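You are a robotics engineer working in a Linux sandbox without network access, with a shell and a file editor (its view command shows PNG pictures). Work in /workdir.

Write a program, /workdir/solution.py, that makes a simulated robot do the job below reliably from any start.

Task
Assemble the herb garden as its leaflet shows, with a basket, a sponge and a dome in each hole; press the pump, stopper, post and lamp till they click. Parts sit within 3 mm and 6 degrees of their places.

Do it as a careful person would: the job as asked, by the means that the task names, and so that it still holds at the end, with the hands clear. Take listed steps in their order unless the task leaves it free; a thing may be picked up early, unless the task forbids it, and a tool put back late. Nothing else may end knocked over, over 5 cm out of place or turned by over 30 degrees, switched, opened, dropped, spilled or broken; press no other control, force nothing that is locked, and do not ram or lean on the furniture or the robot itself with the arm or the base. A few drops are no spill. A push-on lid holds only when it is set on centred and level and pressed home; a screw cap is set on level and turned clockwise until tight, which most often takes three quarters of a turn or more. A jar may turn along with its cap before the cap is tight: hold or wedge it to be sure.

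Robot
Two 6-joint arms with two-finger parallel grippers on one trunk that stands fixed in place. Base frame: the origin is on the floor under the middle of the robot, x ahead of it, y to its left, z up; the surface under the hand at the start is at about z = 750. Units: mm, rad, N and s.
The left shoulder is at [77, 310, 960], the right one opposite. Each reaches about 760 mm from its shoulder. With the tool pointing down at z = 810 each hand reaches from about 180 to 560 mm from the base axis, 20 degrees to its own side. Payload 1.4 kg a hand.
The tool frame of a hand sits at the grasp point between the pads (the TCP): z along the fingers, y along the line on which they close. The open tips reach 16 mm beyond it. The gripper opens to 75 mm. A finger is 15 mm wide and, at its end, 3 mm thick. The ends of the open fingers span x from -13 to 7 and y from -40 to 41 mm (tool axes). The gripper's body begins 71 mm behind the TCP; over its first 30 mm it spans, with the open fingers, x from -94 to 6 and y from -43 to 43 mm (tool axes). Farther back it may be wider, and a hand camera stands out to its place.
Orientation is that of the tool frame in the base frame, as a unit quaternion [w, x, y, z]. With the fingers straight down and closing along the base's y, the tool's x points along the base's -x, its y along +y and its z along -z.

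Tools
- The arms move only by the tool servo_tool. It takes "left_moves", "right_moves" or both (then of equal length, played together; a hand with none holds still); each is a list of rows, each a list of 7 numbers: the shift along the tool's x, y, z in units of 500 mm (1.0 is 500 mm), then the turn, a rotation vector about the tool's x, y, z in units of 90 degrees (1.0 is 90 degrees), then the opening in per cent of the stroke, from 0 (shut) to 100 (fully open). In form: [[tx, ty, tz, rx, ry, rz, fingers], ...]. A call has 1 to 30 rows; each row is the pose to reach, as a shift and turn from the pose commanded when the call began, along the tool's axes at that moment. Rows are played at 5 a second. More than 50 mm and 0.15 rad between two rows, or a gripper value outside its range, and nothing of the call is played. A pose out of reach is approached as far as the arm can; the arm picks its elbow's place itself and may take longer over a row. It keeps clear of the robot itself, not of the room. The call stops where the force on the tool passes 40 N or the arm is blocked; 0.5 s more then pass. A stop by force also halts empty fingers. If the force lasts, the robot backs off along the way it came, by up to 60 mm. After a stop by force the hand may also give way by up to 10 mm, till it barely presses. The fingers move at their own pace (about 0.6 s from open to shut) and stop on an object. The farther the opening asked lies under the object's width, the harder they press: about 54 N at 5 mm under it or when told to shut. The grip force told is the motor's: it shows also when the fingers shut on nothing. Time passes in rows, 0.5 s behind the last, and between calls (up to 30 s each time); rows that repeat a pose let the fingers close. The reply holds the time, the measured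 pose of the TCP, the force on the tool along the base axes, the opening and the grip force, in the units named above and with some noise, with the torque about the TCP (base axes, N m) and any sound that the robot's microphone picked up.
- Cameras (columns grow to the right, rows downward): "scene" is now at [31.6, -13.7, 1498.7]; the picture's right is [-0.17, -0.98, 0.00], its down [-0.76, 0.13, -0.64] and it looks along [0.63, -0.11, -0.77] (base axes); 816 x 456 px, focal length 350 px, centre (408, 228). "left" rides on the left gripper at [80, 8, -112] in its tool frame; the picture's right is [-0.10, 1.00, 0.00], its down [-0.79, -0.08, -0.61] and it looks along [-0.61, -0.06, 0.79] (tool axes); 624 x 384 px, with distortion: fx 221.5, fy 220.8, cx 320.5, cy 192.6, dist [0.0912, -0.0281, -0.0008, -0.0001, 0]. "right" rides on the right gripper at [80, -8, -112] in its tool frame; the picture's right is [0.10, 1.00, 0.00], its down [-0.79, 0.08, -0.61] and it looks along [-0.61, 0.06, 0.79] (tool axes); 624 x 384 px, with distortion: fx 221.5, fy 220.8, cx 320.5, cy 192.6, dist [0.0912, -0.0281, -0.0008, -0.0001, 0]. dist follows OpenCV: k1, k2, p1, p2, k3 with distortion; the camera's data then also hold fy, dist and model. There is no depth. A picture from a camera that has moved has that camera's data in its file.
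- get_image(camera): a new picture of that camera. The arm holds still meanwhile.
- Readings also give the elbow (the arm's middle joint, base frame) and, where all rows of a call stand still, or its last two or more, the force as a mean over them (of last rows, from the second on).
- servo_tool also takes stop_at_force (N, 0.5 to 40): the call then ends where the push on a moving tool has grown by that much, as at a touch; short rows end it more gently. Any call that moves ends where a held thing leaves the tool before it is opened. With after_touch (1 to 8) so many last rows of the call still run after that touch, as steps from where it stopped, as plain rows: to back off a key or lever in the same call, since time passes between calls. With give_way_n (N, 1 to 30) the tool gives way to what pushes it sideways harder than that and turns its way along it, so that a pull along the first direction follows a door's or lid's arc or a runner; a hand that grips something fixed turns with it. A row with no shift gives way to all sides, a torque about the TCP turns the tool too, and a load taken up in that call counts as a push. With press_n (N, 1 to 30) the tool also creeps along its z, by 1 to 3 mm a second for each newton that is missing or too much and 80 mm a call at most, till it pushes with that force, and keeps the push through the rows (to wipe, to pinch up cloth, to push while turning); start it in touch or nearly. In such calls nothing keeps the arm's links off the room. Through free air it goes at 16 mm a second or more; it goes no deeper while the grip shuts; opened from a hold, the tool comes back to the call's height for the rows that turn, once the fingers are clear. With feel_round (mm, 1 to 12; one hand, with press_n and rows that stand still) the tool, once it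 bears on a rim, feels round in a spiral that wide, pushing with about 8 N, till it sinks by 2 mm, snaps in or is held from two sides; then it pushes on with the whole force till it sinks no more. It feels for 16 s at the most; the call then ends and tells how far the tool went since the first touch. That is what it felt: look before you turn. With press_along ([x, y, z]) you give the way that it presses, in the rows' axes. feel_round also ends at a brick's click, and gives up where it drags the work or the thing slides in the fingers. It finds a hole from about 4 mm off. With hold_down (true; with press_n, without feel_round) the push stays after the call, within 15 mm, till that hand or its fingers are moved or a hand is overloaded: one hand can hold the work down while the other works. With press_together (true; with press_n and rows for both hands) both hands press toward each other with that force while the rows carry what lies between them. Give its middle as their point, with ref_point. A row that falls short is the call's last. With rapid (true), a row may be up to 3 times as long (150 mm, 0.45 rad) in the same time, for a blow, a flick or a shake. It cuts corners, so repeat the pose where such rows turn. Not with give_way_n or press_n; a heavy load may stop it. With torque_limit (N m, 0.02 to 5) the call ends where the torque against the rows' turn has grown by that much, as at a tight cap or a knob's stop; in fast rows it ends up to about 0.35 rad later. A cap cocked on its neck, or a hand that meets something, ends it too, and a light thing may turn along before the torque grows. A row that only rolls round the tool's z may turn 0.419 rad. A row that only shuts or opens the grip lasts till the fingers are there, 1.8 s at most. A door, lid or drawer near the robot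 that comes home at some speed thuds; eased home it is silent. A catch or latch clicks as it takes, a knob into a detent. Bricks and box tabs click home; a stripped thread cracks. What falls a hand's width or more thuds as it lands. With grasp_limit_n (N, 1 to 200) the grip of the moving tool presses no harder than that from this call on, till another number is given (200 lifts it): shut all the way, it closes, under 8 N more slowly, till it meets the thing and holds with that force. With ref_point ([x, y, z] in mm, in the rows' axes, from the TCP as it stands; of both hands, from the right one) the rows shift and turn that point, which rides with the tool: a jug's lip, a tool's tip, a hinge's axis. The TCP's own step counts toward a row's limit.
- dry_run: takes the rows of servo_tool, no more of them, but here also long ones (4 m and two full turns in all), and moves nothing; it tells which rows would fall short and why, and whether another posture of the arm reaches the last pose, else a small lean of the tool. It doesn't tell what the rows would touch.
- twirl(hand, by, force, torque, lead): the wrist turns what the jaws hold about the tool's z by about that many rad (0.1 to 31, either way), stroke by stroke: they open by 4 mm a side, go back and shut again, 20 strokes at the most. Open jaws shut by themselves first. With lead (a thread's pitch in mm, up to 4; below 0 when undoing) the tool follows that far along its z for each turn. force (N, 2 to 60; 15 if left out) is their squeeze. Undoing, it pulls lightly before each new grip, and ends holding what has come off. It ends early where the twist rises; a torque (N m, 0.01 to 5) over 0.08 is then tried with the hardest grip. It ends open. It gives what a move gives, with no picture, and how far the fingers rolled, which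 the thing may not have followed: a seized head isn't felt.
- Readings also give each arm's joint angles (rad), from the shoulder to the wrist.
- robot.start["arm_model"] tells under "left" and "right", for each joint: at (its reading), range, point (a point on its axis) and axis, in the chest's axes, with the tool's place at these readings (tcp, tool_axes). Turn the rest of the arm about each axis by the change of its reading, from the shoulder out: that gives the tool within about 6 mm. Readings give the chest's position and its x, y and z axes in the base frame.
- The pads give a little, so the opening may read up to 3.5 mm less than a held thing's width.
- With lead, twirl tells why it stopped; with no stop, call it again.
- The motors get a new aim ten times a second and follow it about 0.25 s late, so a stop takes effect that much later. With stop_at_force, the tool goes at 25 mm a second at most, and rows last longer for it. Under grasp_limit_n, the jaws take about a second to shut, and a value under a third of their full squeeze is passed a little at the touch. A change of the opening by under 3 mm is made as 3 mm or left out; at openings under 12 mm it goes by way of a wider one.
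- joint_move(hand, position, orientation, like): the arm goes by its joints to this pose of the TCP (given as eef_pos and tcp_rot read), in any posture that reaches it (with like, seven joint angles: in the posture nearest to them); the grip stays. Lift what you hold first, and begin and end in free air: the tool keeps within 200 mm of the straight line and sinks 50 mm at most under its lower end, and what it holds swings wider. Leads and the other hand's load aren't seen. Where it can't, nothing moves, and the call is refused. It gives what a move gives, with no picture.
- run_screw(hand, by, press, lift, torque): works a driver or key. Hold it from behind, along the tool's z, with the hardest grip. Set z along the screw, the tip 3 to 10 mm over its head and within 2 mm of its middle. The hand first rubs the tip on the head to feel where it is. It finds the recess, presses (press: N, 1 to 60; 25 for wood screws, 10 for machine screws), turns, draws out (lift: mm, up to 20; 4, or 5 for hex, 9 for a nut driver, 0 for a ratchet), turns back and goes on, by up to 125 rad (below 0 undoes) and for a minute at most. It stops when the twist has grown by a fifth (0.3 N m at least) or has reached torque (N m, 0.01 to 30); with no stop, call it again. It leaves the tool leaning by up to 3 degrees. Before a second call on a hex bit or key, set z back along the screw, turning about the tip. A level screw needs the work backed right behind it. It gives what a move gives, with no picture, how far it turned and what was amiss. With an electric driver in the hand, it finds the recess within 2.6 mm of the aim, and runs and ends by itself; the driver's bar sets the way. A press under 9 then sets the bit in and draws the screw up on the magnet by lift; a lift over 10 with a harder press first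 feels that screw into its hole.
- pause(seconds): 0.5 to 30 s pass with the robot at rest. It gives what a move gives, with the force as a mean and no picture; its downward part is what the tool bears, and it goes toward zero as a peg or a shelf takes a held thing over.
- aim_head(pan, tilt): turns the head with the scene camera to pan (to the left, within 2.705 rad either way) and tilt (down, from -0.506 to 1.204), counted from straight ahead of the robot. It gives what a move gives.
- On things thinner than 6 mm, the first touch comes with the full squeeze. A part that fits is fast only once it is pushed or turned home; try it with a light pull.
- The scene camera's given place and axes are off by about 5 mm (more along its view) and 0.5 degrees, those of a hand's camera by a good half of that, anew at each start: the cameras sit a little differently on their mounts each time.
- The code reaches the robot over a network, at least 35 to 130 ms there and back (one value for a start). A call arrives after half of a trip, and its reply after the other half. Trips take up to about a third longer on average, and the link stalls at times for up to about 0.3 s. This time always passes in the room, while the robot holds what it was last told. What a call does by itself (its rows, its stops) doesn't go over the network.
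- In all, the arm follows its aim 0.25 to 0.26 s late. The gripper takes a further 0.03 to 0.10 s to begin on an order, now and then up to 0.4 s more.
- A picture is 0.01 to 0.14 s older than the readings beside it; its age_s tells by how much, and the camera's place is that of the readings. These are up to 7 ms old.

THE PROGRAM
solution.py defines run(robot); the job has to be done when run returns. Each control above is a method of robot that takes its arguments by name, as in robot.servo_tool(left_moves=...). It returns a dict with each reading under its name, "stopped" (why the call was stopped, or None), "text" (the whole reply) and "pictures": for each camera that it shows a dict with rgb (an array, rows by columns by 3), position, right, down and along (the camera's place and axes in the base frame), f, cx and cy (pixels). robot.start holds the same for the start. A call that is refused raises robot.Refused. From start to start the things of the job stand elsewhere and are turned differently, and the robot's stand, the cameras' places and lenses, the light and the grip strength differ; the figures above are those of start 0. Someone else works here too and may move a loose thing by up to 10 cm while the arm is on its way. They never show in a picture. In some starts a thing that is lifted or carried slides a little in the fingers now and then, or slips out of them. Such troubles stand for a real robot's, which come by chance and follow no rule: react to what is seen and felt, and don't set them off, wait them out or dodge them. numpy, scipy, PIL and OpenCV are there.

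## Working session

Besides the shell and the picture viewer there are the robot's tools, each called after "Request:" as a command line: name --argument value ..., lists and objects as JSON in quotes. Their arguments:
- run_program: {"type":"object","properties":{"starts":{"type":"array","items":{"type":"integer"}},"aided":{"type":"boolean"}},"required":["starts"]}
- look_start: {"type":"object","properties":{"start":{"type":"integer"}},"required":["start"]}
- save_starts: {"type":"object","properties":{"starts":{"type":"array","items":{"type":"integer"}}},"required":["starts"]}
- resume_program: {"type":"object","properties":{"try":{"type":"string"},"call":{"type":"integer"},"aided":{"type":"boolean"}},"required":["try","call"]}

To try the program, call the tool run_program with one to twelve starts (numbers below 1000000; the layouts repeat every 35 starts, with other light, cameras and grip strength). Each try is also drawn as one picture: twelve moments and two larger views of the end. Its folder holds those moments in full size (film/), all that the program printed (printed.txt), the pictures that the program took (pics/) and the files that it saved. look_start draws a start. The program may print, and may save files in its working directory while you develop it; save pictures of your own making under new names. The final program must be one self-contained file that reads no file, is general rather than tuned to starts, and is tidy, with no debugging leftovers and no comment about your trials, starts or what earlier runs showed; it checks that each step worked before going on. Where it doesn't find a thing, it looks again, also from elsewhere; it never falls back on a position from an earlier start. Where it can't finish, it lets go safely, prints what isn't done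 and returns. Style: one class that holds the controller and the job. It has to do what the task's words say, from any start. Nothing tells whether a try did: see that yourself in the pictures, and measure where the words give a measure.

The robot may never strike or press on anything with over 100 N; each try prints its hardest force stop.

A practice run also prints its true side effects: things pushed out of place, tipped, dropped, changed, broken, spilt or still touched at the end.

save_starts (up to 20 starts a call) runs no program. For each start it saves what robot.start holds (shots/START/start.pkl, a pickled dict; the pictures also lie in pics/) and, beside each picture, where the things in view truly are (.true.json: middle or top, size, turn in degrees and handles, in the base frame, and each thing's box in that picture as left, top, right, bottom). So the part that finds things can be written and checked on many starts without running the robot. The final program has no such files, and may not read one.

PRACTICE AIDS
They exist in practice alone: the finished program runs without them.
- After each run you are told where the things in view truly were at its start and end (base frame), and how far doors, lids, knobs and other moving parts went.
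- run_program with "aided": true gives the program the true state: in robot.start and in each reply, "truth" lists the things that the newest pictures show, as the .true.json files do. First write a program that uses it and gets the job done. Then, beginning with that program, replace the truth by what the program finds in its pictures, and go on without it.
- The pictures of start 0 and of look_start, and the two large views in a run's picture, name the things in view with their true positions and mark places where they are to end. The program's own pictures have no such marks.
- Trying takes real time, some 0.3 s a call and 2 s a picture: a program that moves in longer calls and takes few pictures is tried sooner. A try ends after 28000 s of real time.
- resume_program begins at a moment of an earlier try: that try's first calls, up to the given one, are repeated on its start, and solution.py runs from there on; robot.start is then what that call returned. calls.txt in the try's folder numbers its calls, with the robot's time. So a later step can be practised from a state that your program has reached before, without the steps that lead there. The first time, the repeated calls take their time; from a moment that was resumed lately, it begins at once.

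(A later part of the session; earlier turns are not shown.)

```bash
cd /workdir/src; cat d*.py f*.py
```

```text
# -------------------------------------------------------------------------------- the kit

TABLE, TRAY_FLOOR, TRAY_RIM, TANK_RIM = 750.0, 24.0, 30.0, 75.0
HOLES = [(x, y) for y in (29, -29) for x in (-66, 66)]
FILLER, PEG = (0, -42), (0, 82.5)

# A part's frame has its origin under its middle (the lamp's: under its cap) and z upward.
TOP = dict(material=LIT, rims=(1,), crease=True, sides=False)
UNSEEN = dict(material=LIT, rims=(), sides=False)
TRAY = join(block(279.6, 320.2, 29.5, 30, WOOD, corner=11, sides=False, solid=False, step=10))
PIN = dict(width=18, depth=12, material=BLACK, corner=2, step=2)
COVERED_TANK = join(without(join(block(240, 135, 0, 75, corner=14, solid=False, step=5, **TOP),
                                 block(36, 31, 0, 75, y=82, **TOP)), (-18.5, 18.5), (66, 69)),
                    frame(240, 135, 4, 0, 75), block(232, 127, 0, 6, **UNSEEN), block(low=75, high=96.5, y=PEG[1], **PIN))
TANK = join(COVERED_TANK, block(231, 126, 6, 75, corner=10, hole=True, step=5, **TOP), frame(50, 40, 3, 6, 12),
            block(50, 40, 6, 12, GREEN, solid=False), block(43, 33.5, 6, 12, GREEN, hole=True))
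PUMP = join(block(40.4, 30.4, 1.5, 29.5, SLATE, crease=True, step=2), lathe([(4, 30), (4, 42)], **UNSEEN))
DECK = join(block(230, 125.5, 0, 6, GREEN, corner=10, sides=False, step=6),
            *[lathe([(17, 0), (17, 6)], GREEN, *hole, hole=True, rims=(1,)) for hole in HOLES],
            lathe([(9.8, 0), (9.8, 6)], GREEN, *FILLER, hole=True, rims=(1,)), block(12, 34, 6, 27, y=5, **UNSEEN))
STOPPER = join(lathe([(12.4, 7.4), (12.5, 19.8)], BLUE, crease=True), lathe([(9, 1), (9.5, 8)], BLUE, rims=(0,)))
COLLAR = join(lathe([(19.8, 36), (19.9, 43), (18.5, 47.8)], BLACK, crease=True), lathe([(16, 36), (16, 48)], hole=True, **TOP))
BASKET = join(COLLAR, lathe([(10.4, .3), (16, 36)], BLACK, rims=(0,)))
RACK = lathe([(30, 0), (30, 19)], **UNSEEN)
RACKED_BASKET = join(RACK, COLLAR, lathe([(15, 20), (15.5, 36)], BLACK, rims=(0,), sides=False))
DIMPLE = lathe([(3.6, 50), (3.6, 55)], hole=True, **TOP)
SPONGE = join(lathe([(6.8, .2), (11.5, 30), (12.3, 42), (12.4, 54.7)], BROWN, crease=True), DIMPLE)
RACKED_SPONGE = join(RACK, lathe([(11.9, 20), (13.6, 55)], BROWN, crease=True), DIMPLE)
DOME = join(lathe([(24, .3), (23.7, 25.4), (22.1, 31), (17.8, 34.6), (12, 36)], CLEAR))
POST = join(block(27, 21, 0, 160, STEEL, crease=True, step=4), block(low=160, high=181.5, **PIN))
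LAMP = without(join(block(198.6, 47.5, 0, 16.2, y=-82.5, corner=12, step=5, **TOP), block(28, 45.5, 0, 16.2, y=-36.3, **TOP),
                    block(32.4, 27.3, 0, 27.7, step=2, **TOP)), (-13.5, 13.5), (-62, -56))

# core: radius and height of a disc that shows the part's material from anywhere above.
# repeat: the turn after which it looks the same, 0 if it is round.
KINDS = dict(
    tray=Record(count=2, shape=TRAY, material=WOOD, core=(125, 24), repeat=180),
    tank=Record(count=1, shape=TANK, material=WHITE, core=(55, 50), repeat=360),
    deck=Record(count=1, shape=DECK, material=GREEN, core=(50, 4), repeat=360),
    lamp=Record(count=1, shape=LAMP, material=WHITE, core=(10, 24), repeat=360),
    post=Record(count=1, shape=POST, material=STEEL, core=(8, 110), repeat=180),
    stopper=Record(count=1, shape=STOPPER, material=BLUE, core=(10, 18), repeat=0),
    dome=Record(count=4, shape=DOME, material=CLEAR, core=(18, 24), repeat=0),
    basket=Record(count=4, shape=BASKET, material=BLACK, core=(17, 44), repeat=0),
    sponge=Record(count=4, shape=SPONGE, material=BROWN, core=(9, 42), repeat=0),
    pump=Record(count=1, shape=PUMP, material=SLATE, core=(14, 24), repeat=180))
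RACKED = dict(basket=RACKED_BASKET, sponge=RACKED_SPONGE)

# How each part is held. widths: by the direction (degrees) in which the hand faces it; y and tip: the place
# of the pinch and the height of the fingertips on it; lift: how far above that the fingers are clear of it;
# force: of the grip; play: how far off its seat it may start. Heights over the seat: hover, from which it is
# lowered; stages, each an aim and the height that it must then be under; proud, up to which it counts as seated.
GRIPS = dict(
    tank=Record(widths={0: 12, 90: 18, 180: 12, 270: 18}, y=PEG[1], tip=83, lift=40, force=200),
    pump=Record(widths={0: 32, 90: 42}, y=0, tip=14, lift=46, force=200, play=.7, hover=16, stages=[(-2, 4.5)], proud=4.5),
    deck=Record(widths={90: 14, 270: 14}, y=2, tip=10, lift=40, force=200, play=.6, hover=16, stages=[(-4, 6)], proud=2.5),
    stopper=Record(widths={0: 26}, y=0, tip=11.5, lift=40, force=200, play=.7, hover=17, stages=[(-1, 5)], proud=5),
    basket=Record(widths={0: 40}, y=0, tip=38, lift=40, force=10, play=1.2, hover=45, stages=[(26, 33), (2, 8)], proud=6),
    sponge=Record(widths={0: 27}, y=0, tip=43, lift=40, force=5, play=1.2, hover=55, stages=[(36, 43), (13, 19)], proud=6),
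    dome=Record(widths={0: 47}, y=0, tip=9, lift=46, force=8, play=.8, hover=22, stages=[(2, 7.5)], proud=5),
    post=Record(widths={0: 21, 90: 27}, y=0, tip=112, lift=88, force=200, play=.7, hover=31, stages=[(12, 19), (3, 12)], proud=12),
    lamp=Record(widths={90: 32, 270: 32}, y=-4, tip=7.5, lift=40, force=200, play=.7, hover=31, stages=[(12, 19), (8, 17)], proud=15))
TILTS = (*range(0, 50, 6), -6, -12, -18, -24)  # degrees by which the fingers may point ahead
PINCH, FINGERTIPS = shift(-1, 0, 10), shift(4, 0, 16)  # in the tool's frame

# The leaflet's steps: the part, what it sits on, and its seats there.
STEPS = [('pump', 'tank', [shift(z=6)]), ('deck', 'tank', [shift(z=68)]), ('stopper', 'deck', [shift(*FILLER, -2.5)]),
         *[(name, 'deck', [shift(*hole, z) for hole in HOLES]) for name, z in (('basket', -30.5), ('sponge', -28), ('dome', 5.5))],
         ('post', 'tank', [shift(*PEG, 75)]), ('lamp', 'post', [shift(z=160)])]
CLICKING = ('pump', 'stopper', 'post', 'lamp')
# The height of the face on which a part is pressed, and the fingers' opening for it.
PRESSED = dict(pump=(30, 16), deck=(27, 0), stopper=(20, 0), post=(182, 0), lamp=(28, 0))
PUSHES = (4, 10, 15, 19, 23, 27, 31, 35)
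WATCHED = ('post', 'lamp')  # the hand that holds them cannot see their seats

# Back edge (x) and thickness (y) of a finger along the tool's z; its front edge is at x = 6.
FINGER = [(-45, -44.7, 22.1), (-25, -34.4, 13.5), (-3, -20.8, 5.9), (10, -10.5, 4.0), (16, -5.0, 2.7)]
FINGERS = {side: join(loft([oblong(6 - back, thick, z, (6 + back) / 2, side * thick / 2) for z, back, thick in FINGER],
                           BLACK, rims=(4,), step=2), block(60, 30, -64, -45, x=-24, y=side * 15, **UNSEEN)) for side in (-1, 1)}
PALM = join(block(100, 130, -200, -64, x=-44, **UNSEEN))
HAND = join(PALM, block(100, 50, -175, -98, x=56, **UNSEEN), block(90, 90, -280, -200, x=-44, **UNSEEN))
FINGER_POINTS = np.array([(x, y, z) for z in (16, 10, 3, -4, -12, -22, -33, -45, -60)
                          for back, thick in [[np.interp(z, *np.transpose(FINGER)[[0, k]]) for k in (1, 2)]]
                          for x in np.linspace(back - 2 - max(0, -45 - z), 7, 3 + (z < 0) + (z < -20)) for y in (0, thick)])
BODY_POINTS = np.array([*itertools.product(np.linspace(-94, 6, 11), np.linspace(-43, 43, 9), (-65,)),
                        *itertools.product((-94, -44, 6), (-43, -15, 15, 43), (-90, -115))])
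CAMERA_POINTS = np.array([*itertools.product((72, 88, 105), (-24, 0, 24), (-101, -120, -140)),
                          *itertools.product((20, 45), (-15, 15), (-135, -165))])
AHEAD, BETWEEN_FINGERS = shift(2, 0, 178), shift(-92, 0, 187)  # places that a hand's camera sees well
MOUNTS = dict(left=from_twist([80, 7.9, -111.1, -.4968, -.548, 1.602]),
              right=from_twist([80, -7.9, -111.1, -.534, -.484, 1.4165]))

# -------------------------------------------------------------------------------- the arm

LOWEST = np.array([-2.583, -1.536, .035, -1.536, .035, -2.059])
HIGHEST = np.array([3.019, 2.059, 3.054, 1.536, 3.107, 2.059])
UPPER_ARM, FOREARM, FOREARM_SLANT = 264.0, np.hypot(245, 60), np.arctan2(245, 60)
STIFFNESS = np.array([80, 80, 80, 10, 10, 10]) * 1e3  # N mm per rad
FRICTION = np.array([6, 15, 11, 10, 10, 8]) * 1e-3  # rad by which each joint trails its aim
TREMOR = FRICTION * (1, 1, -1, 1, 1, 1)
HELD_UP = 7  # mm over its goal at which a hand counts as resting on something
ROW_UNITS = np.array([500] * 3 + [np.pi / 2] * 3)
ROBOT_PLATE = hull([oblong(300, 760, z, x=-5) for z in (880, 915)])
WRIST_TO_TOOL = shift(44, 0, 166.3)


def shoulder(sign):
    """Foot of an arm; sign is 1 for the right arm and -1 for the left one."""
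    return np.array([60.0, -300.0 * sign, 960.0])


def forward(sign, q):
    return (pose(shoulder(sign)) @ turn('z', sign * q[0]) @ shift(20) @ turn('y', q[1]) @ shift(z=UPPER_ARM)
            @ turn('y', q[2] - np.pi / 2) @ shift(245, 0, 60) @ turn('y', q[3]) @ shift(74)
            @ turn('z', sign * (np.pi / 2 - q[4])) @ turn('y', np.pi / 2) @ turn('z', sign * q[5]) @ WRIST_TO_TOOL)


def backward(sign, T):
    """Joint angles for a tool pose; beyond the reach, those of the stretched arm pointing there."""
    wrist = T[:3, 3] - T[:3, :3] @ WRIST_TO_TOOL[:3, 3] - shoulder(sign)
    swing = np.arctan2(wrist[1], wrist[0])
    local = turn('z', -swing) @ T
    pitch, sway = np.arctan2(-local[2, 2], local[0, 2]), np.arcsin(np.clip(local[1, 2], -1, 1))
    out, up = np.hypot(*wrist[:2]) - 20 - 74 * np.cos(pitch), wrist[2] + 74 * np.sin(pitch)
    bend = np.arccos(np.clip((out ** 2 + up ** 2 - UPPER_ARM ** 2 - FOREARM ** 2) / (2 * UPPER_ARM * FOREARM), -1, 1))
    lift = np.arctan2(out, up) - np.arctan2(FOREARM * np.sin(bend), UPPER_ARM + FOREARM * np.cos(bend))
    rest = (turn('y', pitch) @ turn('z', sway) @ turn('y', np.pi / 2)).T @ local
    return np.array([sign * swing, lift, bend + np.pi / 2 - FOREARM_SLANT, pitch - lift - bend + FOREARM_SLANT,
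                     np.pi / 2 - sign * sway, sign * np.arctan2(rest[1, 0], rest[0, 0])])


def leeway(q):
    """How far (rad) the joints are from their stops, and the elbow from being stretched."""
    return min((q - LOWEST).min(), (HIGHEST - q).min(), (q[2] - np.pi / 2 + FOREARM_SLANT - .25) / 2)


def jacobian(sign, q):
    """Shift and turn of the tool, along the base's axes, per rad of each joint."""
    return np.kron(np.eye(2), forward(sign, q)[:3, :3]) @ derivative(lambda joints: forward(sign, joints), q)


    # ----------------------------------------------------------------------------- moving

    def send(self, arm, joints, grip=None, **options):
        """Plays a list of joint aims, a row each. A stop or a lost load raises an error."""
        arm.grip, self.last_moved = arm.grip if grip is None else grip, arm
        for start in range(0, len(joints), 30):
            poses = [forward(arm.sign, q) for q in joints[start:start + 30]]
            rows = [[*(to_twist(inv(arm.command) @ T) / ROW_UNITS).tolist(), arm.grip / .75] for T in poses]
            self.reading = self.robot.servo_tool(**{arm.name + '_moves': rows}, **options)
            heard, stopped, short = self.reading.get('heard', ''), self.reading['stopped'], 'out of reach' in self.reading['text']
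            self.clicks += heard.count('snap') - heard.count('pop')
            arm.command = self.read_pose(arm) if stopped or short else poses[-1]
            if arm.held is not None and self.opening(arm) < arm.hold - 7:
                kind = arm.held.kind
                self.loosen(arm.held, None)
                raise RuntimeError(f'the {kind} slipped out of the fingers')
            if stopped or distance(arm.command, poses[-1]) > 25:
                raise RuntimeError(stopped or 'a pose is out of reach')

    def aim(self, arm):
        return backward(arm.sign, arm.command)

    def rows_through(self, arm, corners, pace=35):
        """Joint aims from the present one through the corners, eased in and out, about pace mm apart."""
        corners = np.array([self.aim(arm), *corners])
        fine = np.vstack([np.linspace(a, b, 8, endpoint=False) for a, b in zip(corners, corners[1:])] + [corners[-1:]])
        poses = [forward(arm.sign, q) for q in fine]
        steps = [to_twist(inv(A) @ B) for A, B in zip(poses, poses[1:])]
        length = np.cumsum([0] + [max(np.linalg.norm(s[:3]), 330 * np.linalg.norm(s[3:]), 1e-6) for s in steps])
        speeds = np.ones(int(length[-1] / pace) + 3)
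        speeds[[0, -1]], speeds[-2] = .4, .75
        marks = np.cumsum(speeds) / speeds.sum() * length[-1]
        return list(np.transpose([np.interp(marks, length, column) for column in fine.T]))

    def line_to(self, arm, goal):
        """Moves the tool straight to a pose and shakes it to rest there."""
        start = self.true_pose(arm, self.aim(arm))
        way = to_twist(inv(start) @ goal)
        corners = [self.joints_for(arm, start @ from_twist(way * share)) for share in (.25, .5, .75, 1)]
        self.send_shaking(arm, self.rows_through(arm, corners, 12))

    def send_shaking(self, arm, rows, **options):
        """Plays the rows and ends with a fading tremor that frees the joints from their friction."""
        tremor = [rows[-1] + (-1) ** k * size * TREMOR for k, size in enumerate(np.linspace(1.8, .3, 8))]
        self.send(arm, rows + tremor + rows[-1:], **options)
        arm.command = arm.command @ from_twist(.7 * to_twist(inv(arm.command) @ self.read_pose(arm)))

    def glide(self, arm, goal, exact=False):
        """Moves the tool straight to a pose without a tremor, each joint's aim leading by its friction."""
        start = self.hand(arm)
        way = to_twist(inv(start) @ goal)
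        count = int(max(np.linalg.norm(way[:3]), 200 * np.linalg.norm(way[3:])) / 10) + 2
        rows = [self.joints_for(arm, start @ from_twist(way * share))
                for share in np.sin(np.arange(1, count + 1) / count * np.pi / 2)]
        sense = np.clip((rows[-1] - self.joints(arm)) / .004, -1, 1)
        self.send(arm, [q + .85 * FRICTION * sense for q in rows])
        if exact and abs(self.miss(arm, goal)[2]) > 1.2:
            short = rows[-1] - self.joints(arm)
            self.send(arm, [self.aim(arm) + short * (short * sense > 0)] * 2)

    def rise(self, arm, height=40):
        self.glide(arm, shift(z=height) @ self.hand(arm))

    def miss(self, arm, goal, point=PINCH):
        """How far a frame that rides on the tool is from where it would be at the goal, in the base's axes."""
        here, there = self.hand(arm) @ point, goal @ point
        return np.r_[here[:3, 3] - there[:3, 3], to_twist(here @ inv(there))[3:]]

    def settle(self, arm, goal, play, point=PINCH):
        """Brings the hand to rest at the goal, within the play unless something holds it up."""
        clicks = self.clicks
        for attempt in range(5):
            miss = self.miss(arm, goal, point)
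            there = np.hypot(*miss[:2]) < play and abs(miss[2]) < 3 and np.linalg.norm(miss[3:]) < .015
            if there or self.clicks > clicks or attempt > 1 and miss[2] > HELD_UP:
                break
            self.line_to(arm, goal)

    def relax(self, arm):
        """Takes the strain off an arm by aiming at where it is."""
        self.send(arm, self.rows_through(arm, [self.joints(arm)], 15))

    def squeeze(self, arm, opening, force=200):
        self.send(arm, [self.aim(arm)] * 2, grip=opening, grasp_limit_n=force)

    def room(self, arm, T, opening, load=None, ignore=()):
        """Least gap between the hand at T, with a load given as (thing, pose in the tool's frame), and all else."""
        fingers = [(FINGER_POINTS + (0, opening / 2, 0)) * (1, side, 1) for side in (-1, 1)]
        carried = [] if load is None else [apply(load[1], load[0].shape.edges[::4, :3])]
        points = apply(T, np.vstack([BODY_POINTS, CAMERA_POINTS, *fingers, *carried]))
        gaps = [(points[:, 2] - self.floor(points, rims=True)).min(), clearance(points, [ROBOT_PLATE]),
                clearance(apply(T, BODY_POINTS), [ROBOT_PLATE]) - 28,
                (self.back_edge() + .2 * (points[:, 2] - TABLE) - points[:, 0]).min()]
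        if not among(self.other(arm), ignore):
            gaps.append(clearance(apply(inv(self.hand(self.other(arm))), points), HAND.hulls) - 15)
        for thing in self.things:
            if thing.shape.hulls and thing is not arm.held and not among(thing, ignore):
                local = apply(inv(self.where(thing)), points)
                local = local[np.linalg.norm(local, axis=1) < thing.shape.radius + 40]
                if len(local):
                    gaps.append(clearance(local, thing.shape.hulls))
        return min(gaps)

    def back_edge(self):
        """The leaflet and other things stand behind the trays; the hands keep in front of them."""
        return max([tray.T[0, 3] + 185 for tray in self.all('tray')], default=np.inf)

    def raised(self, arm, T, height):
        """Joints for a pose lifted to the height, and drawn in toward the shoulder as far as that takes."""
        inward = unit((shoulder(arm.sign) - T[:3, 3]) * (1, 1, 0))
        for pull in range(0, 300, 15):
            q = self.joints_for(arm, pose(pull * inward + (0, 0, max(0, height - T[2, 3]))) @ T)
            if leeway(q) > .05:
                return q
        return self.joints_for(arm, T)

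    def travel(self, arm, goal, shake=False, **options):
        """Takes the hand to a pose by the lowest way that keeps it and its load clear of everything."""
        start, load = self.hand(arm), arm.held and (arm.held, arm.held.T)
        opening = self.opening(arm) if load else max(self.opening(arm), options.get('grip', 0))
        ends, best = [(T, self.room(arm, T, opening, load) - 2) for T in (start, goal)], (-np.inf, None)

        def slack(T):
            return self.room(arm, T, opening, load) - min(25, *[gap + .25 * distance(T, end) for end, gap in ends])
        for height in (0, 860, 890, 920, 950, 990, 1030, 1070):
            corners = [self.raised(arm, T, height) for T in (start, goal) if T[2, 3] < height] + [self.joints_for(arm, goal)]
            least = min(slack(self.true_pose(arm, q)) for q in self.rows_through(arm, corners, 20)[1:])
            best = max(best, (least - height / 1000, corners), key=first)
            if least >= 0:
                break
        (self.send_shaking if shake else self.send)(arm, self.rows_through(arm, best[1], 28 if load else 38), **options)

    def park(self, arm):
        goal = pose((150, -560 * arm.sign, 1010)) @ tool(-60 * arm.sign, 8)
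        if distance(self.hand(arm), goal) > 60:
            self.travel(arm, goal)

    def use(self, arm):
        """Clears the other arm out of the way of this one."""
        self.park(self.other(arm))
        self.last_arm = arm
```

```bash
cd /workdir/src; sed -n 1,260p g*.py
```

```text
    # ---------------------------------------------------------------------------- planning

    @staticmethod
    def grasp(thing, side, tilt):
        """The tool's pose in a part's frame when it faces the part from this side."""
        grip, angle = GRIPS[thing.kind], np.radians(tilt)
        return shift(0, grip.y, grip.tip + 6 * np.cos(angle) + 7 * abs(np.sin(angle))) @ tool(side, tilt) @ inv(PINCH)

    @staticmethod
    def alike(thing):
        """The turns about its axis that leave a part looking the same."""
        return [spin(angle) for angle in range(0, 360, KINDS[thing.kind].repeat or 15)]

    @staticmethod
    def bearing(arm, place):
        """Direction from the shoulder to a place, in degrees."""
        return np.degrees(np.arctan2(*(place - shoulder(arm.sign))[1::-1]))

    def strain(self, arm, T, lift):
        """How awkward a tool pose and the one above it are for the arm, or if it was tried in vain; infinite if out of reach."""
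        low, high = [self.joints_for(arm, shift(z=z) @ T) for z in (0, lift)]
        free = min(leeway(low), leeway(high))
        cramped = max(0, 220 - np.linalg.norm((apply(T, -WRIST_TO_TOOL[:3, 3]) - shoulder(arm.sign))[:2])) / 20
        tried = 4 * sum(distance(T, other) < 30 and angle_between(T, other) < .4 for other in arm.tried)
        return np.inf if free < .08 else 30 * max(0, .35 - free) + abs(low[5]) + 2 * abs(low[4] - np.pi / 2) + cramped + tried

    def crowding(self, arm, T, opening, lift, ignore=()):
        """How near the open hand comes to things on its way down to T; infinite if it would touch one."""
        gap = min(self.room(arm, shift(z=z) @ T, opening, ignore=[*ignore, self.other(arm)]) for z in (0, lift / 2, lift))
        return np.inf if gap < 1 else max(0, 7 - gap)

    def best_turn(self, arm, thing, T, grasp, opening, lift):
        """Of the turns that leave the part at T looking the same, the handiest one, as (cost, turn)."""
        best = (np.inf, None)
        for cost, turned in sorted([(self.strain(arm, T @ turned @ grasp, lift), turned) for turned in self.alike(thing)],
                                   key=first):
            if cost < best[0]:
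                best = min(best, (cost + self.crowding(arm, T @ turned @ grasp, opening, lift, [thing]), turned), key=first)
        return best

    def seat_turn(self, arm, thing, target, grasp, width):
        grip = GRIPS[thing.kind]
        return self.best_turn(arm, thing, shift(z=max(grip.stages[-1][0], 0)) @ target, grasp, width + 12, grip.hover + 20)

    def plan(self, thing, target):
        """The handiest arm, grasp and turn for taking a part to the target pose, or None.

        Where room is short, the hand comes down a little aside, and a finger pushes the part over as it shuts.
        """
        best, grip = (np.inf, None), GRIPS[thing.kind]
        for aside, tilt, arm, (side, width) in itertools.product((0, 8, -8, 16, -16), TILTS, self.arms, grip.widths.items()):
            cost = abs(aside) + max(tilt / 6, -tilt / 2) + (arm is not self.last_arm)
            grasp, opening = self.grasp(thing, side, tilt), min(75, width + grip.lift / 2 + 2 * abs(aside))
            if cost < best[0]:
                taking, before = self.best_turn(arm, thing, self.where(thing), grasp @ shift(y=aside), opening - 6, grip.lift)
                if cost + taking < best[0]:
                    putting, after = self.seat_turn(arm, thing, target, grasp, width)
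                    if cost + taking + putting < best[0]:
                        best = cost + taking + putting, Record(arm=arm, grasp=before @ grasp, aside=aside, width=width,
                                                               opening=opening, turn=after @ inv(before))
        return best[1]

    def choose(self, kind, base, seats):
        """The next loose part, its seat and the plan for it.

        A part that lies on the tank goes first, then the side of the last arm; far seats go before near ones.
        """
        side = self.last_arm.sign
        loose = sorted(self.loose(kind), key=lambda thing: (distance(thing.T, self.tank.T) > 150, side * thing.T[1, 3]))
        for thing, seat in itertools.product(loose, sorted(seats, key=lambda seat: (self.where(base) @ seat)[:2, 3] @ (-1, side))):
            plan = self.plan(thing, self.where(base) @ seat)
            if plan is not None:
                plan.base, plan.seat = base, seat
                plan.arm.tried += [thing.T @ plan.grasp, self.where(base) @ seat @ plan.turn @ plan.grasp]
                return thing, plan
        raise RuntimeError(f'no {kind} can be taken to its seat')

    def plan_press(self, thing):
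        """The handiest arm for pressing on a seated part, and the tool's pose in the part's frame."""
        (top, opening), best = PRESSED[thing.kind], (np.inf, None, None)
        for tilt, arm, yaw in itertools.product(range(0, 45, 5), self.arms, range(0, 360, 30)):
            touch = shift(z=top) @ tool(yaw, tilt) @ inv(FINGERTIPS)
            cost = tilt / 4 + 2 * (arm is not self.last_arm) + self.strain(arm, self.where(thing) @ touch, 40)
            if cost < best[0]:
                best = min(best, (cost + self.crowding(arm, self.where(thing) @ touch, opening, 40, [thing]), arm, touch), key=first)
        if best[1] is None:
            raise RuntimeError(f'the {thing.kind} cannot be reached')
        best[1].tried.append(self.where(thing) @ best[2])
        return best[1:]

    def viewpoint(self, arm, place, sight, yaw, ignore=()):
        """The handiest tool pose from about this direction that has the place at a point of sight, as (cost, pose)."""
        best = (np.inf, None)
        for tilt, off in itertools.product((12, 22, 34, 46), (0, -20, 20, -40, 40)):
            T = pose(place) @ tool(yaw + off, tilt) @ inv(sight)
            cost = tilt / 10 + abs(off) / 10 + self.strain(arm, T, 0)
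            if cost < best[0] and self.room(arm, T, 75, ignore=ignore) > 25:
                best = cost, T
        return best

    # ---------------------------------------------------------------------------- looking

    def peer(self, place):
        """Looks at a place with the free hand that gets there best, else with the head."""
        options = [(*self.viewpoint(arm, place, AHEAD, self.bearing(arm, place), self.arms), arm)
                   for arm in self.arms if arm.held is None]
        _, T, arm = min(options, key=first)
        if T is None:
            return self.overview()
        self.use(arm)
        self.travel(arm, T, grip=75)
        return self.look(arm)

    def overview(self):
        for arm in self.arms:
            self.park(arm)
        return self.look(self.head)

    def seek(self, kind):
        """Looks for the missing things of a kind, with the head and then with the hands from place to place."""
        if self.missing(kind) and kind not in DARK:
            self.discover(self.overview(), [kind], [WORKSPACE])
        last = [thing.last_seen[:2, 3] for thing in self.missing(kind) if thing.last_seen is not None]
        places = last + [tray.T[:2, 3] for tray in self.all('tray')][::-1]
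        around = itertools.product((260, 400, 540), range(-600, 400, 190))
        for place in places + sorted(map(np.array, around), key=lambda other: np.linalg.norm(other - (places or [0])[0])):
            if self.missing(kind):
                self.discover(self.peer(np.r_[place, TABLE + 50]), [kind], [(place, 170)])
        if self.missing(kind):
            raise RuntimeError(f'a {kind} is nowhere to be seen')

    def confirm(self, view, thing):
        """Makes sure that a loose thing is where it is thought to be. If it is not, looks round for it and raises an error."""
        self.note('confirm %s %.2f' % (thing.kind, self.likeness(view, thing)))
        if self.likeness(view, thing) > .4:
            return
        before = thing.T
        self.loosen(thing, None)
        self.discover(view, [thing.kind], [(before[:2, 3], 130)])
        if thing.T is None:
            thing.mistaken.append(before)
        if thing.T is None or distance(thing.T, before) > 12 or angle_between(thing.T, before) > .2:
            raise RuntimeError(f'the {thing.kind} is not where it was')

    def check_tank(self, eyes):
        """Looks with these cameras and makes sure that the tank has stayed in its place."""
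        for eye in eyes:
            view = self.look(eye)
            matches = [thing.match for thing in (self.tank, *self.all('deck'))
                       if thing.match is not None and among(self.tank, (thing, thing.holder))]
            if max(matches, default=1) < .4 and eye is not self.head and not (eye.held and eye.held.kind in WATCHED):
                self.confirm(view, self.tank)

    def watch(self, arm, place):
        """Brings the other hand to look at a place from the side. Gives the cameras that see the place."""
        other = self.other(arm)
        T = self.viewpoint(other, place, BETWEEN_FINGERS, 80 * other.sign)[1]
        if T is None:
            return [arm, self.head]
        self.travel(other, T, grip=75)
        return [arm, other, self.head]

    def astray(self, view, thing, slack=1.0):
        """The pose in which a view shows the part just placed out of its seat, or None if it sits there."""
        seated, middle = thing.T, shift(z=thing.core[1])
        aside = np.linalg.norm((self.where(thing) - self.where(self.placed.base) @ self.placed.seat)[:2, 3])
        self.refit(view, thing, FREE, middle)
        seen, likeness = self.where(thing), self.likeness(view, thing)
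        off, thing.T = to_twist(inv(seated @ middle) @ thing.T @ middle), seated
        self.note('seated %s %.2f -> %.2f %s %s aside %.1f' % (thing.kind, self.likeness(view, thing), likeness, off[:3], np.degrees(off[3:]), aside))
        tipped = np.hypot(*off[3:5]) * thing.core[0] * (thing.kind == 'deck')
        excess = max(np.hypot(*off[:2]) / 4, (off[2] + tipped) / GRIPS[thing.kind].proud, .35 / (likeness + 1e-6))
        return seen if excess > slack or thing.kind == 'dome' and aside > 2.7 else None

    # ---------------------------------------------------------------------------- handling

    def take(self, thing, plan):
        """Grips a thing where it stands."""
        arm, above, approach = plan.arm, shift(z=GRIPS[thing.kind].lift), plan.grasp @ shift(y=plan.aside)
        self.use(arm)
        self.travel(arm, above @ thing.T @ approach, shake=True, grip=plan.opening)
        for _ in range(3):
            self.confirm(self.look(arm), thing)
            goal = thing.T @ approach
            if np.linalg.norm(self.miss(arm, above @ goal)[:2]) < 5:
                break
            self.settle(arm, above @ goal, 2)
        self.glide(arm, goal, exact=True)
        self.note('down', arm, goal)
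        if self.miss(arm, goal)[2] > 10:
            raise RuntimeError(f'the fingers met something over the {thing.kind}')
        self.squeeze(arm, 0, GRIPS[thing.kind].force)
        if not -7.5 < self.opening(arm) - plan.width < 3:
            raise RuntimeError(f'the fingers missed the {thing.kind}')
        slid = to_twist(inv(self.hand(arm) @ PINCH) @ goal @ PINCH) * (1, 0, 1, 0, 1, 0)
        plan.origin, thing.T = goal @ inv(plan.grasp), PINCH @ from_twist(slid) @ inv(PINCH) @ inv(plan.grasp)
        thing.holder, arm.held, arm.hold, arm.plan = arm, thing, self.opening(arm), plan
        self.note_grip(arm)
        if thing.kind in RACKED:
            thing.shape = KINDS[thing.kind].shape

    def let_go(self, arm):
        thing = arm.held
        self.relax(arm)
        self.loosen(thing, self.where(thing))
        self.squeeze(arm, min(75, arm.hold + 15))
        self.rise(arm, GRIPS[thing.kind].lift)

    def put_back(self, arm):
        """Sets the held part down where it was taken from."""
        thing, place = arm.held, arm.plan.origin
        self.travel(arm, shift(z=35) @ place @ inv(thing.T), shake=True)
        self.look(arm)
        self.settle(arm, shift(z=25) @ place @ inv(thing.T), 1.2, thing.T)
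        self.glide(arm, place @ inv(thing.T))
        self.let_go(arm)
        self.loosen(thing, place)

    def seat_pose(self, arm, x=0, y=0, z=0):
        """The tool's pose that has the held part this far from its seat."""
        return shift(x, y, z) @ self.where(arm.plan.base) @ arm.plan.seat @ arm.plan.turn @ inv(arm.held.T)

    def align(self, arm, eyes, x, y):
        """Brings the held part to rest just over its seat. Tells whether it hangs free there."""
        thing, grip = arm.held, GRIPS[arm.held.kind]
        for _ in range(3):
            goal = self.seat_pose(arm, x, y, grip.hover)
            self.settle(arm, goal, grip.play, thing.T)
            if self.clicked(thing) or self.miss(arm, goal, thing.T)[2] > HELD_UP:
                return False
            self.check_tank(eyes)
            self.note('hover', arm, self.seat_pose(arm, x, y, grip.hover), thing.T)
            miss = self.miss(arm, self.seat_pose(arm, x, y, grip.hover), thing.T)
            if np.hypot(*miss[:2]) < 1.5 * grip.play and miss[2] > -4:
                break
        return True

    def lower(self, arm, x, y):
        """Lowers the held part into its seat. Tells whether it went in."""
        thing, grip, goal = arm.held, GRIPS[arm.held.kind], self.seat_pose(arm, x, y)
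        for z, limit in grip.stages:
            self.glide(arm, shift(z=z) @ goal)
            self.note('in %d' % z, arm, goal, thing.T)
            miss = self.miss(arm, goal, thing.T)
            if self.clicked(thing):
                return True
            if miss[2] > limit or thing.kind == 'deck' and np.hypot(*miss[3:5]) > .015:
                return False
        if thing.kind == 'lamp':
            self.bear_down(arm, goal, thing.T, grip.proud)
        if thing.kind == 'dome':
            self.settle(arm, self.seat_pose(arm, z=1.5), 1, thing.T)
            self.note('centred', arm, self.seat_pose(arm), thing.T)
            return np.linalg.norm(self.miss(arm, self.seat_pose(arm, z=1.5), thing.T)[:3]) < 3.5
        return True

    def insert(self, arm):
        """Takes the held part to its seat and lowers it into it. Where it meets a rim, it tries again a little aside."""
        thing, above, eyes = arm.held, GRIPS[arm.held.kind].hover + 15, [arm]
```

```bash
cd /workdir/src; sed -n 260,500p g*.py; cat z_run.py
```

```text
        thing, above, eyes = arm.held, GRIPS[arm.held.kind].hover + 15, [arm]
        self.use(arm)
        self.look(arm)
        if self.strain(arm, self.seat_pose(arm), above) == np.inf:
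            self.put_back(arm)
            raise RuntimeError(f'the seat of the {thing.kind} is out of reach')
        self.travel(arm, self.seat_pose(arm, z=above + 15 * (thing.kind == 'post')), shake=True)
        if thing.kind in WATCHED:
            eyes = self.watch(arm, apply(self.where(arm.plan.base) @ arm.plan.seat, (0, 0, 22)))
        self.check_tank(eyes)
        for x, y in GROPING:
            if self.align(arm, eyes, x, y) and self.lower(arm, x, y) or self.clicked(thing):
                return
            arm.slip = KNOCKED
            self.glide(arm, self.seat_pose(arm, x, y, above))
            self.look(arm)
        self.put_back(arm)
        raise RuntimeError(f'the {thing.kind} does not go into its seat')

    def count_seated(self, thing, base, seat, height):
        """From now on a part counts as sitting in a seat, though it may still stand this high in it."""
        thing.T, thing.holder, thing.drift = inv(self.tank.T) @ self.where(base) @ seat, self.tank, covariance(SEATED)
        play = 2 if thing.kind == 'dome' else .7
        self.forget(thing, covariance([play, play, .05, 1e-4, 1e-4, .005]))
        self.placed = Record(thing=thing, base=base, seat=seat, height=height)

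    def leave_seated(self, arm):
        thing, base, seat = arm.held, arm.plan.base, arm.plan.seat
        height = np.clip((self.where(thing) - self.where(base) @ seat)[2, 3], 0, GRIPS[thing.kind].proud)
        self.let_go(arm)
        self.count_seated(thing, base, seat, height)

    def sits_already(self, kind, base, seats):
        """Looks whether a part that was last known to be at a free seat has ended up in it."""
        for thing, seat in itertools.product(self.missing(kind) + self.loose(kind), seats):
            before, goal = thing.T, self.where(base) @ seat
            last = thing.last_seen if before is None else before
            if last is not None and np.linalg.norm((last - goal)[:2, 3]) < 25:
                self.count_seated(thing, base, seat, GRIPS[kind].proud / 2)
                if self.astray(self.peer(apply(goal, (0, 0, thing.core[1]))), thing) is None:
                    return True
                self.loosen(thing, before)
        return False

    def bear_down(self, arm, goal, point, height, forces=PUSHES):
        """Pushes a frame that rides on the tool down toward its place at the goal, harder and harder until a click."""
        clicks, down = self.clicks, np.array([0, 0, -1])
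        load = np.r_[down, np.cross(goal[:3, :3] @ point[:3, 3], down)]
        bend = jacobian(arm.sign, self.joints_for(arm, goal)).T @ load / STIFFNESS
        for force in forces:
            q = self.joints_for(arm, shift(z=np.clip(self.miss(arm, goal, point)[2], 0, height)) @ goal)
            self.send(arm, self.rows_through(arm, [q + force * bend], 12))
            self.note('press %d' % force, arm, goal, point)
            if self.clicks > clicks or self.miss(arm, goal, point)[2] < -10:
                break
        self.send(arm, self.rows_through(arm, [q], 10))
        self.note('eased', arm, goal, point)

    def press(self, thing, height):
        """Presses with the fingertips on a part that stands this high in its seat."""
        arm, touch = self.plan_press(thing)
        self.use(arm)
        self.travel(arm, shift(z=height + 25) @ self.where(thing) @ touch, shake=True, grip=PRESSED[thing.kind][1])
        self.look(arm)
        goal = self.where(thing) @ touch
        self.settle(arm, shift(z=height + 10) @ goal, 1.5, FINGERTIPS)
        self.glide(arm, shift(z=height) @ goal)
        self.bear_down(arm, goal, FINGERTIPS, height, PUSHES if thing.kind in CLICKING else PUSHES[:3])
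        self.glide(arm, shift(z=height + 30) @ goal)

    def clicked(self, thing):
        return thing.kind in CLICKING and self.clicks > CLICKING.index(thing.kind)

    def secure(self, seats):
        """Checks the part just placed and presses it home. Takes its seat off the list, or counts it as loose again."""
        thing, height = self.placed.thing, self.placed.height
        seen = self.astray(self.look(self.last_arm), thing, .55 if thing.kind == 'dome' else 1)
        if seen is not None:
            seen = self.astray(self.peer(apply(self.where(thing), (0, 0, thing.core[1]))), thing)
        centred = seen is None or np.linalg.norm((seen - self.where(thing))[:2, 3]) < 4
        if centred and thing.kind in CLICKING:
            for _ in range(2):
                if not self.clicked(thing):
                    self.press(thing, height)
            seen = None if self.clicked(thing) else self.where(thing) @ shift(z=height)
        elif centred and seen is not None and thing.kind in PRESSED:
            self.press(thing, height)
            seen = self.astray(self.look(self.last_arm), thing)
        if seen is not None:
            self.note('ASTRAY')
            self.loosen(thing, seen)
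            return
        seats[:] = [seat for seat in seats if seat is not self.placed.seat]
        self.left.tried, self.right.tried = [], []
        if thing.kind == 'deck':
            self.tank.shape, self.tank.material, self.tank.core = COVERED_TANK, GREEN, (50, TANK_RIM)

    # ---------------------------------------------------------------------------- the tank

    def tank_way(self):
        """Poses by which the tank slides to the near end of the lane between the trays, its peg away."""
        right, left = sorted([tray.T[:2, 3] for tray in self.all('tray')], key=lambda place: place[1])
        near, lane = max(left[0] - 105, 270), (left[1] + right[1]) / 2
        now = np.r_[self.tank.T[:2, 3], wrap(heading(self.tank.T) + 90)]
        stops = [now, (near, lane + 22, 0)]
        if abs(now[2]) > 20:
            stops[1:1] = [(max(near, 340), lane, now[2]), (max(near, 340), lane, 0)]
        way = [point for a, b in zip(stops, stops[1:])
               for point in np.linspace(a, b, int(np.linalg.norm(np.subtract(a, b) * (1, 1, 2)) / 15) + 2)[1:]]
        return [shift(x, y, TABLE) @ spin(yaw - 90) for x, y, yaw in way]

    def plan_slide(self, way):
        """The grasp of the tank's peg that follows the way farthest."""
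        best, seated = (0, None), [thing for thing in self.things if thing.holder is self.tank]
        for tilt, arm, (side, width) in itertools.product(range(0, 50, 8), self.arms, GRIPS['tank'].widths.items()):
            grasp, ignore = self.grasp(self.tank, side, tilt), [self.tank, self.other(arm), *seated]
            cost = self.strain(arm, self.tank.T @ grasp, 40)
            if cost < np.inf and self.crowding(arm, self.tank.T @ grasp, 35, 40) < np.inf:
                reached = list(itertools.takewhile(lambda T: self.strain(arm, T @ grasp, 40) < np.inf
                                                   and self.room(arm, T @ grasp, 35, ignore=ignore) > 12, way))
                gain = len(reached) - (cost + tilt / 8) / 20
                best = max(best, (gain, Record(arm=arm, grasp=grasp, aside=0, width=width, opening=35, way=reached)), key=first)
        return best[1]

    def slide_tank(self):
        """Slides the tank by its peg to where both hands reach all of it."""
        tank = self.tank
        for _ in range(5):
            way = self.tank_way()
            if distance(tank.T, way[-1]) < 22 and abs(wrap(heading(tank.T) + 90)) < 7:
                return
            plan = self.plan_slide(way)
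            if plan is None:
                return
            self.note('slide %s %d/%d' % (plan.arm.name, len(plan.way), len(way)))
            self.take(tank, plan)
            arm, goal = plan.arm, plan.way[-1] @ inv(tank.T)
            self.send(arm, self.rows_through(arm, [self.joints_for(arm, T @ inv(tank.T)) for T in plan.way], 12))
            for _ in range(2):
                self.send(arm, self.rows_through(arm, [self.aim(arm) + .8 * (self.joints_for(arm, goal) - self.joints(arm))], 8))
                self.note('slid', arm, goal, tank.T)
            self.leave_tank(arm)
            self.confirm(self.look(arm), tank)

    def leave_tank(self, arm):
        self.let_go(arm)
        self.loosen(self.tank, shift(*self.tank.T[:2, 3], TABLE) @ spin(heading(self.tank.T)))

    # ----------------------------------------------------------------------------- the job

    def survey(self):
        """Finds the kit: the light things with the head, the small dark ones with a hand."""
        for arm in self.arms:
            self.park(arm)
        scene = self.snap(self.head)
        self.discover(scene, [kind for kind in KINDS if kind not in DARK])
        self.match(scene, self.things)
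        self.seek('tray')
        self.seek('tank')
        for arm in (self.right, self.left):
            self.use(arm)
            self.travel(arm, shift(330, self.tank.T[1, 3] - 130 * arm.sign, 940) @ tool(15 * arm.sign, 15), shake=True)
            self.look(arm)
        for tray in self.all('tray'):
            if any(distance(tray.T, dome.T) < 200 for dome in self.all('dome')):
                self.discover(self.peer(tray.T[:3, 3] + (75, 0, 60)), RACKED, [(tray.T[:2, 3], 145)])
        self.discover(scene, ['pump'])

    def fit(self, kind, base, seats):
        """Brings one part to one of the free seats."""
        self.seek('tank')
        base = self.all(base)[0]
        if self.trouble is not None and self.sits_already(kind, base, seats):
            return
        self.seek(kind)
        arm = next((arm for arm in self.arms if arm.held is not None), None)
        if arm is None:
            if kind != 'lamp':
                self.slide_tank()
            thing, plan = self.choose(kind, base, seats)
            self.take(thing, plan)
            arm = plan.arm
            self.rise(arm)
        if not self.clicked(arm.held):
            self.insert(arm)
        self.leave_seated(arm)

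    def recover(self):
        """Brings the working hand clear of the things after a setback."""
        arm = self.last_moved
        if arm.held is self.tank:
            self.leave_tank(arm)
        else:
            self.relax(arm)
            if arm.held is None:
                self.squeeze(arm, min(75, self.opening(arm) + 15))
            elif self.clicked(arm.held):
                return
            if self.room(arm, self.hand(arm), self.opening(arm), arm.held and (arm.held, arm.held.T)) < 20:
                self.rise(arm, 30)

    def persist(self, action, *arguments):
        """Does a thing, again after each setback up to a limit. Tells whether it was done."""
        for _ in range(5):
            try:
                if self.trouble is not None:
                    self.recover()
                action(*arguments)
                self.trouble = None
                return True
            except (RuntimeError, self.robot.Refused) as error:
                self.note('SETBACK %s' % error)
                self.trouble = error
        return False

    def withdraw(self):
        """Sets down what is still held and takes both hands clear."""
        for arm in self.arms:
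            if arm.held is not None and self.clicked(arm.held):
                self.leave_seated(arm)
            elif arm.held is not None:
                self.use(arm)
                self.put_back(arm)
        for arm in self.arms:
            self.park(arm)

    def assemble(self):
        todo = [(kind, base, list(seats)) for kind, base, seats in STEPS]
        going = self.persist(self.survey)
        for kind, base, seats in todo:
            for _ in range(len(seats) + 6):
                if going and seats:
                    going = self.persist(self.fit, kind, base, seats) and self.persist(self.secure, seats)
            going = going and not seats
        if not going:
            left = ', '.join(f'{len(seats)} x {kind}' for kind, _, seats in todo if seats)
            print(f'Not done: {left} ({self.trouble or "a part does not stay in its seat"}).')
        self.persist(self.withdraw)


def run(robot):
    HerbGarden(robot).assemble()
```

```bash
cd /workdir/dev; cat p.sh; cat x_dev.py; cat x_1.py; cat s.py; cat ed.py; cat v.py; cat fin3.py
```

```text
#!/bin/bash
awk -v a=$2 -v b=$3 '{n=$1+0; if(n>0)c=n} c>=a&&c<=b' /workdir/runs/$1*/dev.txt | grep -vE "${4:-zzzz}" | sed 's/  */ /g' | cut -c1-${5:-140} | head -70
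import pickle,time,os,traceback,re,copy
np.set_printoptions(suppress=True,linewidth=170,precision=1)
class Rec:
    def __init__(s,r): s.r=r; s.start=r.start; s.log=[]; s.looks=[]; s.Refused=r.Refused; s.truth=r.start.get('truth')
    def __getattr__(s,n):
        def f(**k):
            o=getattr(s.r,n)(**k); c=dict(o)
            if o.get('truth'): s.truth=o['truth']
            c['pictures']={a:{**p,'rgb':cv2.imencode('.png',p['rgb'])[1]} for a,p in (o.get('pictures') or {}).items()}
            s.log.append((n,k,c)); return o
        return f
def overlay(g,v,sc=2):
    im=cv2.resize(np.clip(v.rgb,0,255).astype(np.uint8)[:,:,::-1],None,fx=sc,fy=sc,interpolation=cv2.INTER_CUBIC); im=(255*(im/255.)**.8).astype(np.uint8); cov=g.covers(v)
    for t in g.things:
        l=g.trace(v,t,g.in_view(v,t),cov)
        for u in l.pixels: cv2.circle(im,tuple(np.round(((u+.5)*sc-.5)*8).astype(int)),6,(0,0,255),-1,cv2.LINE_AA,3)
        if len(l.pixels): cv2.putText(im,'%s%.2f'%(t.kind[:2],t.match or 0),tuple((l.pixels.mean(0)*sc).astype(int)),0,.4,(0,255,255),1)
    return im
CENTRE=dict(tank=(0,15,48.5),pump=(0,0,21),deck=(0,0,13.5),stopper=(0,0,10),basket=(0,0,24),sponge=(0,0,27.5),dome=(0,0,18),post=(0,0,91),lamp=(0,-46.3,14))
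LOG=open('dev.txt','w')
def say(*a): print(*a,file=LOG,flush=True)
def tw(x): return '[%5.1f %5.1f %5.1f | %4.1f %4.1f %4.1f]'%(*x[:3],*np.degrees(x[3:]))
class Dev(HerbGarden):
    def n(s): return len(s.robot.log)+getattr(s,'base',0)
    def note(s,what,arm=None,goal=None,point=PINCH):
        if arm is None: return say('%3d %s'%(s.n(),what))
        r=s.reading; snd=[r.get('heard','')]
        say('%3d %-10s'%(s.n(),what),arm.name[0],tw(s.miss(arm,goal,point)),'F',np.array(r[arm.name+'_force']),'op %.1f'%s.opening(arm),r['stopped'] or '',*snd,s.err(arm.held))
    def true(s,t):
        c=apply(s.where(t),CENTRE[t.kind]); m=[np.array(x['centre']) for x in s.robot.truth or [] if t.kind==x['name'].split()[-1] or t.kind=='lamp' and 'lamp' in x['name'] and 'post' not in x['name']]
        return min([c-x for x in m],key=np.linalg.norm) if m else None
    def err(s,t):
        if t is None or not s.robot.truth or t is s.tank: return ''
        a,b=s.true(t),s.true(s.tank)
        return '' if a is None or b is None else 'ERR %s'%(a-b)
    def astray(s,v,t,k=1):
        r=super().astray(v,t,k); say('    true seat-part',s.err(t)); return r
    def send(s,arm,joints,grip=None,**o):
        try: super().send(arm,joints,grip,**o)
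        finally:
            if s.reading.get('heard'): say('%3d HEARD'%s.n(),repr(s.reading['heard']))
            if s.reading['stopped']: say('%3d STOP'%s.n(),s.reading['stopped'])
            if 'of reach' in s.reading['text']: say('%3d REACH'%s.n(),s.reading['text'].split('of reach')[1][30:150].replace('\n',' '))
    def refit(s,v,t,sp,fr):
        b=t.T; l=s.likeness(v,t); ok=super().refit(v,t,sp,fr)
        if ok: say('%3d REFIT'%s.n(),t.kind,'%.2f -> %.2f'%(l,s.likeness(v,t)),tw(to_twist(inv(b@fr)@t.T@fr)))
        return ok
    def find(s,v,t,c):
        ok=super().find(v,t,c); say('%3d  find'%s.n(),t.kind,('%.2f %s %.0f/%.0f'%(t.match,t.T[:3,3],heading(t.T),lean(t.T))) if ok else 'none'); return ok
    def discover(s,v,kinds,areas=None):
        t=time.time(); super().discover(v,kinds,areas); cv2.imwrite('v%03d.jpg'%(s.n()+1000),overlay(s,v),[1,85]); say('    discover %.1fs'%(time.time()-t))
    def match(s,v,things):
        held=v.eye.held or s.last_arm.held; b=held and s.where(held); h0=v.T; bt=held and held.T; ok=super().match(v,things)
        cv2.imwrite('v%03d.jpg'%s.n(),overlay(s,v),[1,85])
        s.robot.looks.append(Record(n=len(s.robot.log),eye=v.eye.name,T=v.T,ok=ok,mount=getattr(v.eye,'mount',None),opening=getattr(v,'opening',0),q=getattr(v,'q',None),gains=np.mean(v.eye.gains,0),
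            things=[Record(i=i,kind=t.kind,ep=getattr(t,'ep',0),T=s.in_view(v,t),match=t.match,held=t.holder is v.eye,seated=t.holder is s.tank and t.holder is not None,plain=t.shape is KINDS[t.kind].shape) for i,t in enumerate(s.kit) if among(t,s.things)]))
        d=np.r_[v.T[:3,3]-h0[:3,3],to_twist(v.T@inv(h0))[3:]]
        say('%3d  look'%s.n(),v.eye.name[0],'' if ok else 'FAILED',tw(d),('held %s %.2f w%s'%(tw(to_twist(inv(PINCH)@held.T@inv(bt)@PINCH)),held.match or 0,(s.where(held)-b)[:3,3])) if held else '',
            ' '.join('%s%02d'%(t.kind[:2],100*t.match) for t in s.things if t.match is not None and (t.match<.45 or t.kind=='tank' or t.holder is not None)))
        return ok
    def forget(s,t,d): t.ep=getattr(t,'ep',0)+1; super().forget(t,d)
    def plan(s,thing,target):
        t=time.time(); p=super().plan(thing,target)
        if p: 
            A=s.where(thing)@p.grasp; B=target@p.turn@p.grasp
            say('%3d PLAN'%s.n(),thing.kind,p.arm.name,'at',s.where(thing)[:3,3],'to',target[:3,3],'yaw %.0f -> %.0f tilt %.0f %.0f'%(wrap(heading(A)+180),wrap(heading(B)+180),180-lean(A),180-lean(B)),'aside %d %.1fs'%(p.aside,time.time()-t))
        else: say('NO PLAN',thing.kind)
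        return p
    def fit(s,kind,base,seats):
        s.todo=(kind,len(seats)); s.free=seats; s.save(kind); super().fit(kind,base,seats)
    def plan_press(s,t):
        a,T=super().plan_press(t); A=s.where(t)@T; say('%3d PRESS'%s.n(),t.kind,a.name,'yaw %.0f tilt %.0f'%(wrap(heading(A)+180),180-lean(A))); return a,T
    def save(s,name):
        r=s.robot; s.robot=None; d=dict(s.__dict__); d.pop('survey',0); s.robot=r; d['base']=s.n(); pickle.dump(d,open('state_%d_%s.pkl'%(s.n(),name),'wb'))
    def load(s,f):
        r=s.robot; s.__dict__.update(pickle.load(open(f,'rb'))); s.robot=r; s.reading={**s.reading,**r.start}
        for t in s.kit:
            k=KINDS[t.kind]; near=[x for x in (k.shape,RACKED.get(t.kind),COVERED_TANK if t.kind=='tank' else None) if x is not None]
            t.shape=min(near,key=lambda x:abs(len(x.edges)-len(t.shape.edges))+100*abs(len(x.hulls)-len(t.shape.hulls)))
        i=[k for k,_,_ in STEPS].index(s.todo[0]); STEPS[:]=[(STEPS[i][0],STEPS[i][1],s.free)]+STEPS[i+1:]; s.survey=lambda:None
    def __getstate__(s): return s.__dict__
def run(robot):
    r=Rec(robot); g=Dev(r)
    try: job(g)
    except Exception: traceback.print_exc(file=LOG); traceback.print_exc()
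    LOG.flush(); pickle.dump((robot.start,r.log),open('log.pkl','wb')); pickle.dump(r.looks,open('looks.pkl','wb'))
def job(g):
    g.assemble()
    g.overview()
import sys,glob,re
pat=sys.argv[2] if len(sys.argv)>2 else r'REFIT|ASTRAY|SETBACK|STOP|NO PLAN|Traceback|Error|REACH|thud|pop'
w=int(sys.argv[3]) if len(sys.argv)>3 else 110
for d in sorted(glob.glob('/workdir/runs/'+sys.argv[1]+'*')):
    L=[l.rstrip() for l in open(d+'/dev.txt')]; print('==',d.split('/')[-1],'snaps',sum('HEARD' in l and 'snap' in l for l in L),'hovers',sum(' hover ' in l for l in L))
    out=[re.sub(r' +',' ',l)[:w] for l in L if re.search(pat,l)]
    prev=None
    for l in out[:int(sys.argv[4]) if len(sys.argv)>4 else 30]:
        if l!=prev: print(l)
        prev=l
def sub(f,a,b,n=1):
    f='/workdir/src/'+{'a':'a_geometry','b':'b_shapes','c':'c_camera','d':'d_kit','e':'e_see','f':'f_move','g':'g_hands','h':'h_job'}.get(f,f)+'.py'
    s=open(f).read(); assert s.count(a)>=1,(f,a); open(f,'w').write(s.replace(a,b,n))
def between(f,a,b,new):
    f='/workdir/src/'+{'a':'a_geometry','b':'b_shapes','c':'c_camera','d':'d_kit','e':'e_see','f':'f_move','g':'g_hands','h':'h_job'}.get(f,f)+'.py'
    s=open(f).read(); i=s.index(a); j=s.index(b,i) if b else len(s); open(f,'w').write(s[:i]+new+s[j:])
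import sys,cv2,zoom,glob
run=glob.glob('/workdir/runs/'+sys.argv[1]+'*')[0]; ims=[]; sc=.75
for a in sys.argv[2:]:
    if a[0]=='x': sc=float(a[1:]); continue
    n,_,box=a.partition(':'); im=cv2.imread('%s/v%03d.jpg'%(run,int(n)))
    if box: x0,y0,x1,y1=map(int,box.split(',')); im=im[y0:y1,x0:x1]
    im=cv2.resize(im,None,fx=sc,fy=sc,interpolation=cv2.INTER_AREA if sc<1 else cv2.INTER_CUBIC); cv2.putText(im,n,(5,20),0,.7,(0,255,0),2); ims.append(im)
zoom.pack(ims,1900)
# end state against the places, from the logged truth
import pickle,glob,numpy as np,sys
for d in sorted(glob.glob('/workdir/runs/'+sys.argv[1]+'*')):
    st,log=pickle.load(open(d+'/log.pkl','rb')); tr=[c['truth'] for _,_,c in log if c.get('truth')]
    L=open(d+'/dev.txt').read(); snaps=L.count("HEARD 'snap'"); last=[l for l in L.split('\n') if ' look s' in l][-1]
    s='%s snaps %d calls %d %s '%(d.split('_')[-1],snaps,len(log),[w for w in last.split() if w[:2]=='la'])
    if tr:
        t=tr[-1]; deck=[x for x in t if 'deck' in x['name']][0]; a=np.radians(deck['yaw']); R=np.array([[np.cos(a),np.sin(a)],[-np.sin(a),np.cos(a)]])
        for k,z in (('basket',811),('sponge',818),('dome',841)):
            e=[(np.linalg.norm(np.abs(R@(np.subtract(x['centre'],deck['centre'])[:2]))-(66,29)),x['centre'][2]-z,x['tilt']) for x in t if k in x['name']]
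            s+='| %s xy %.1f z %d tilt %d '%(k,*np.abs(e).max(0))
    print(s)
```

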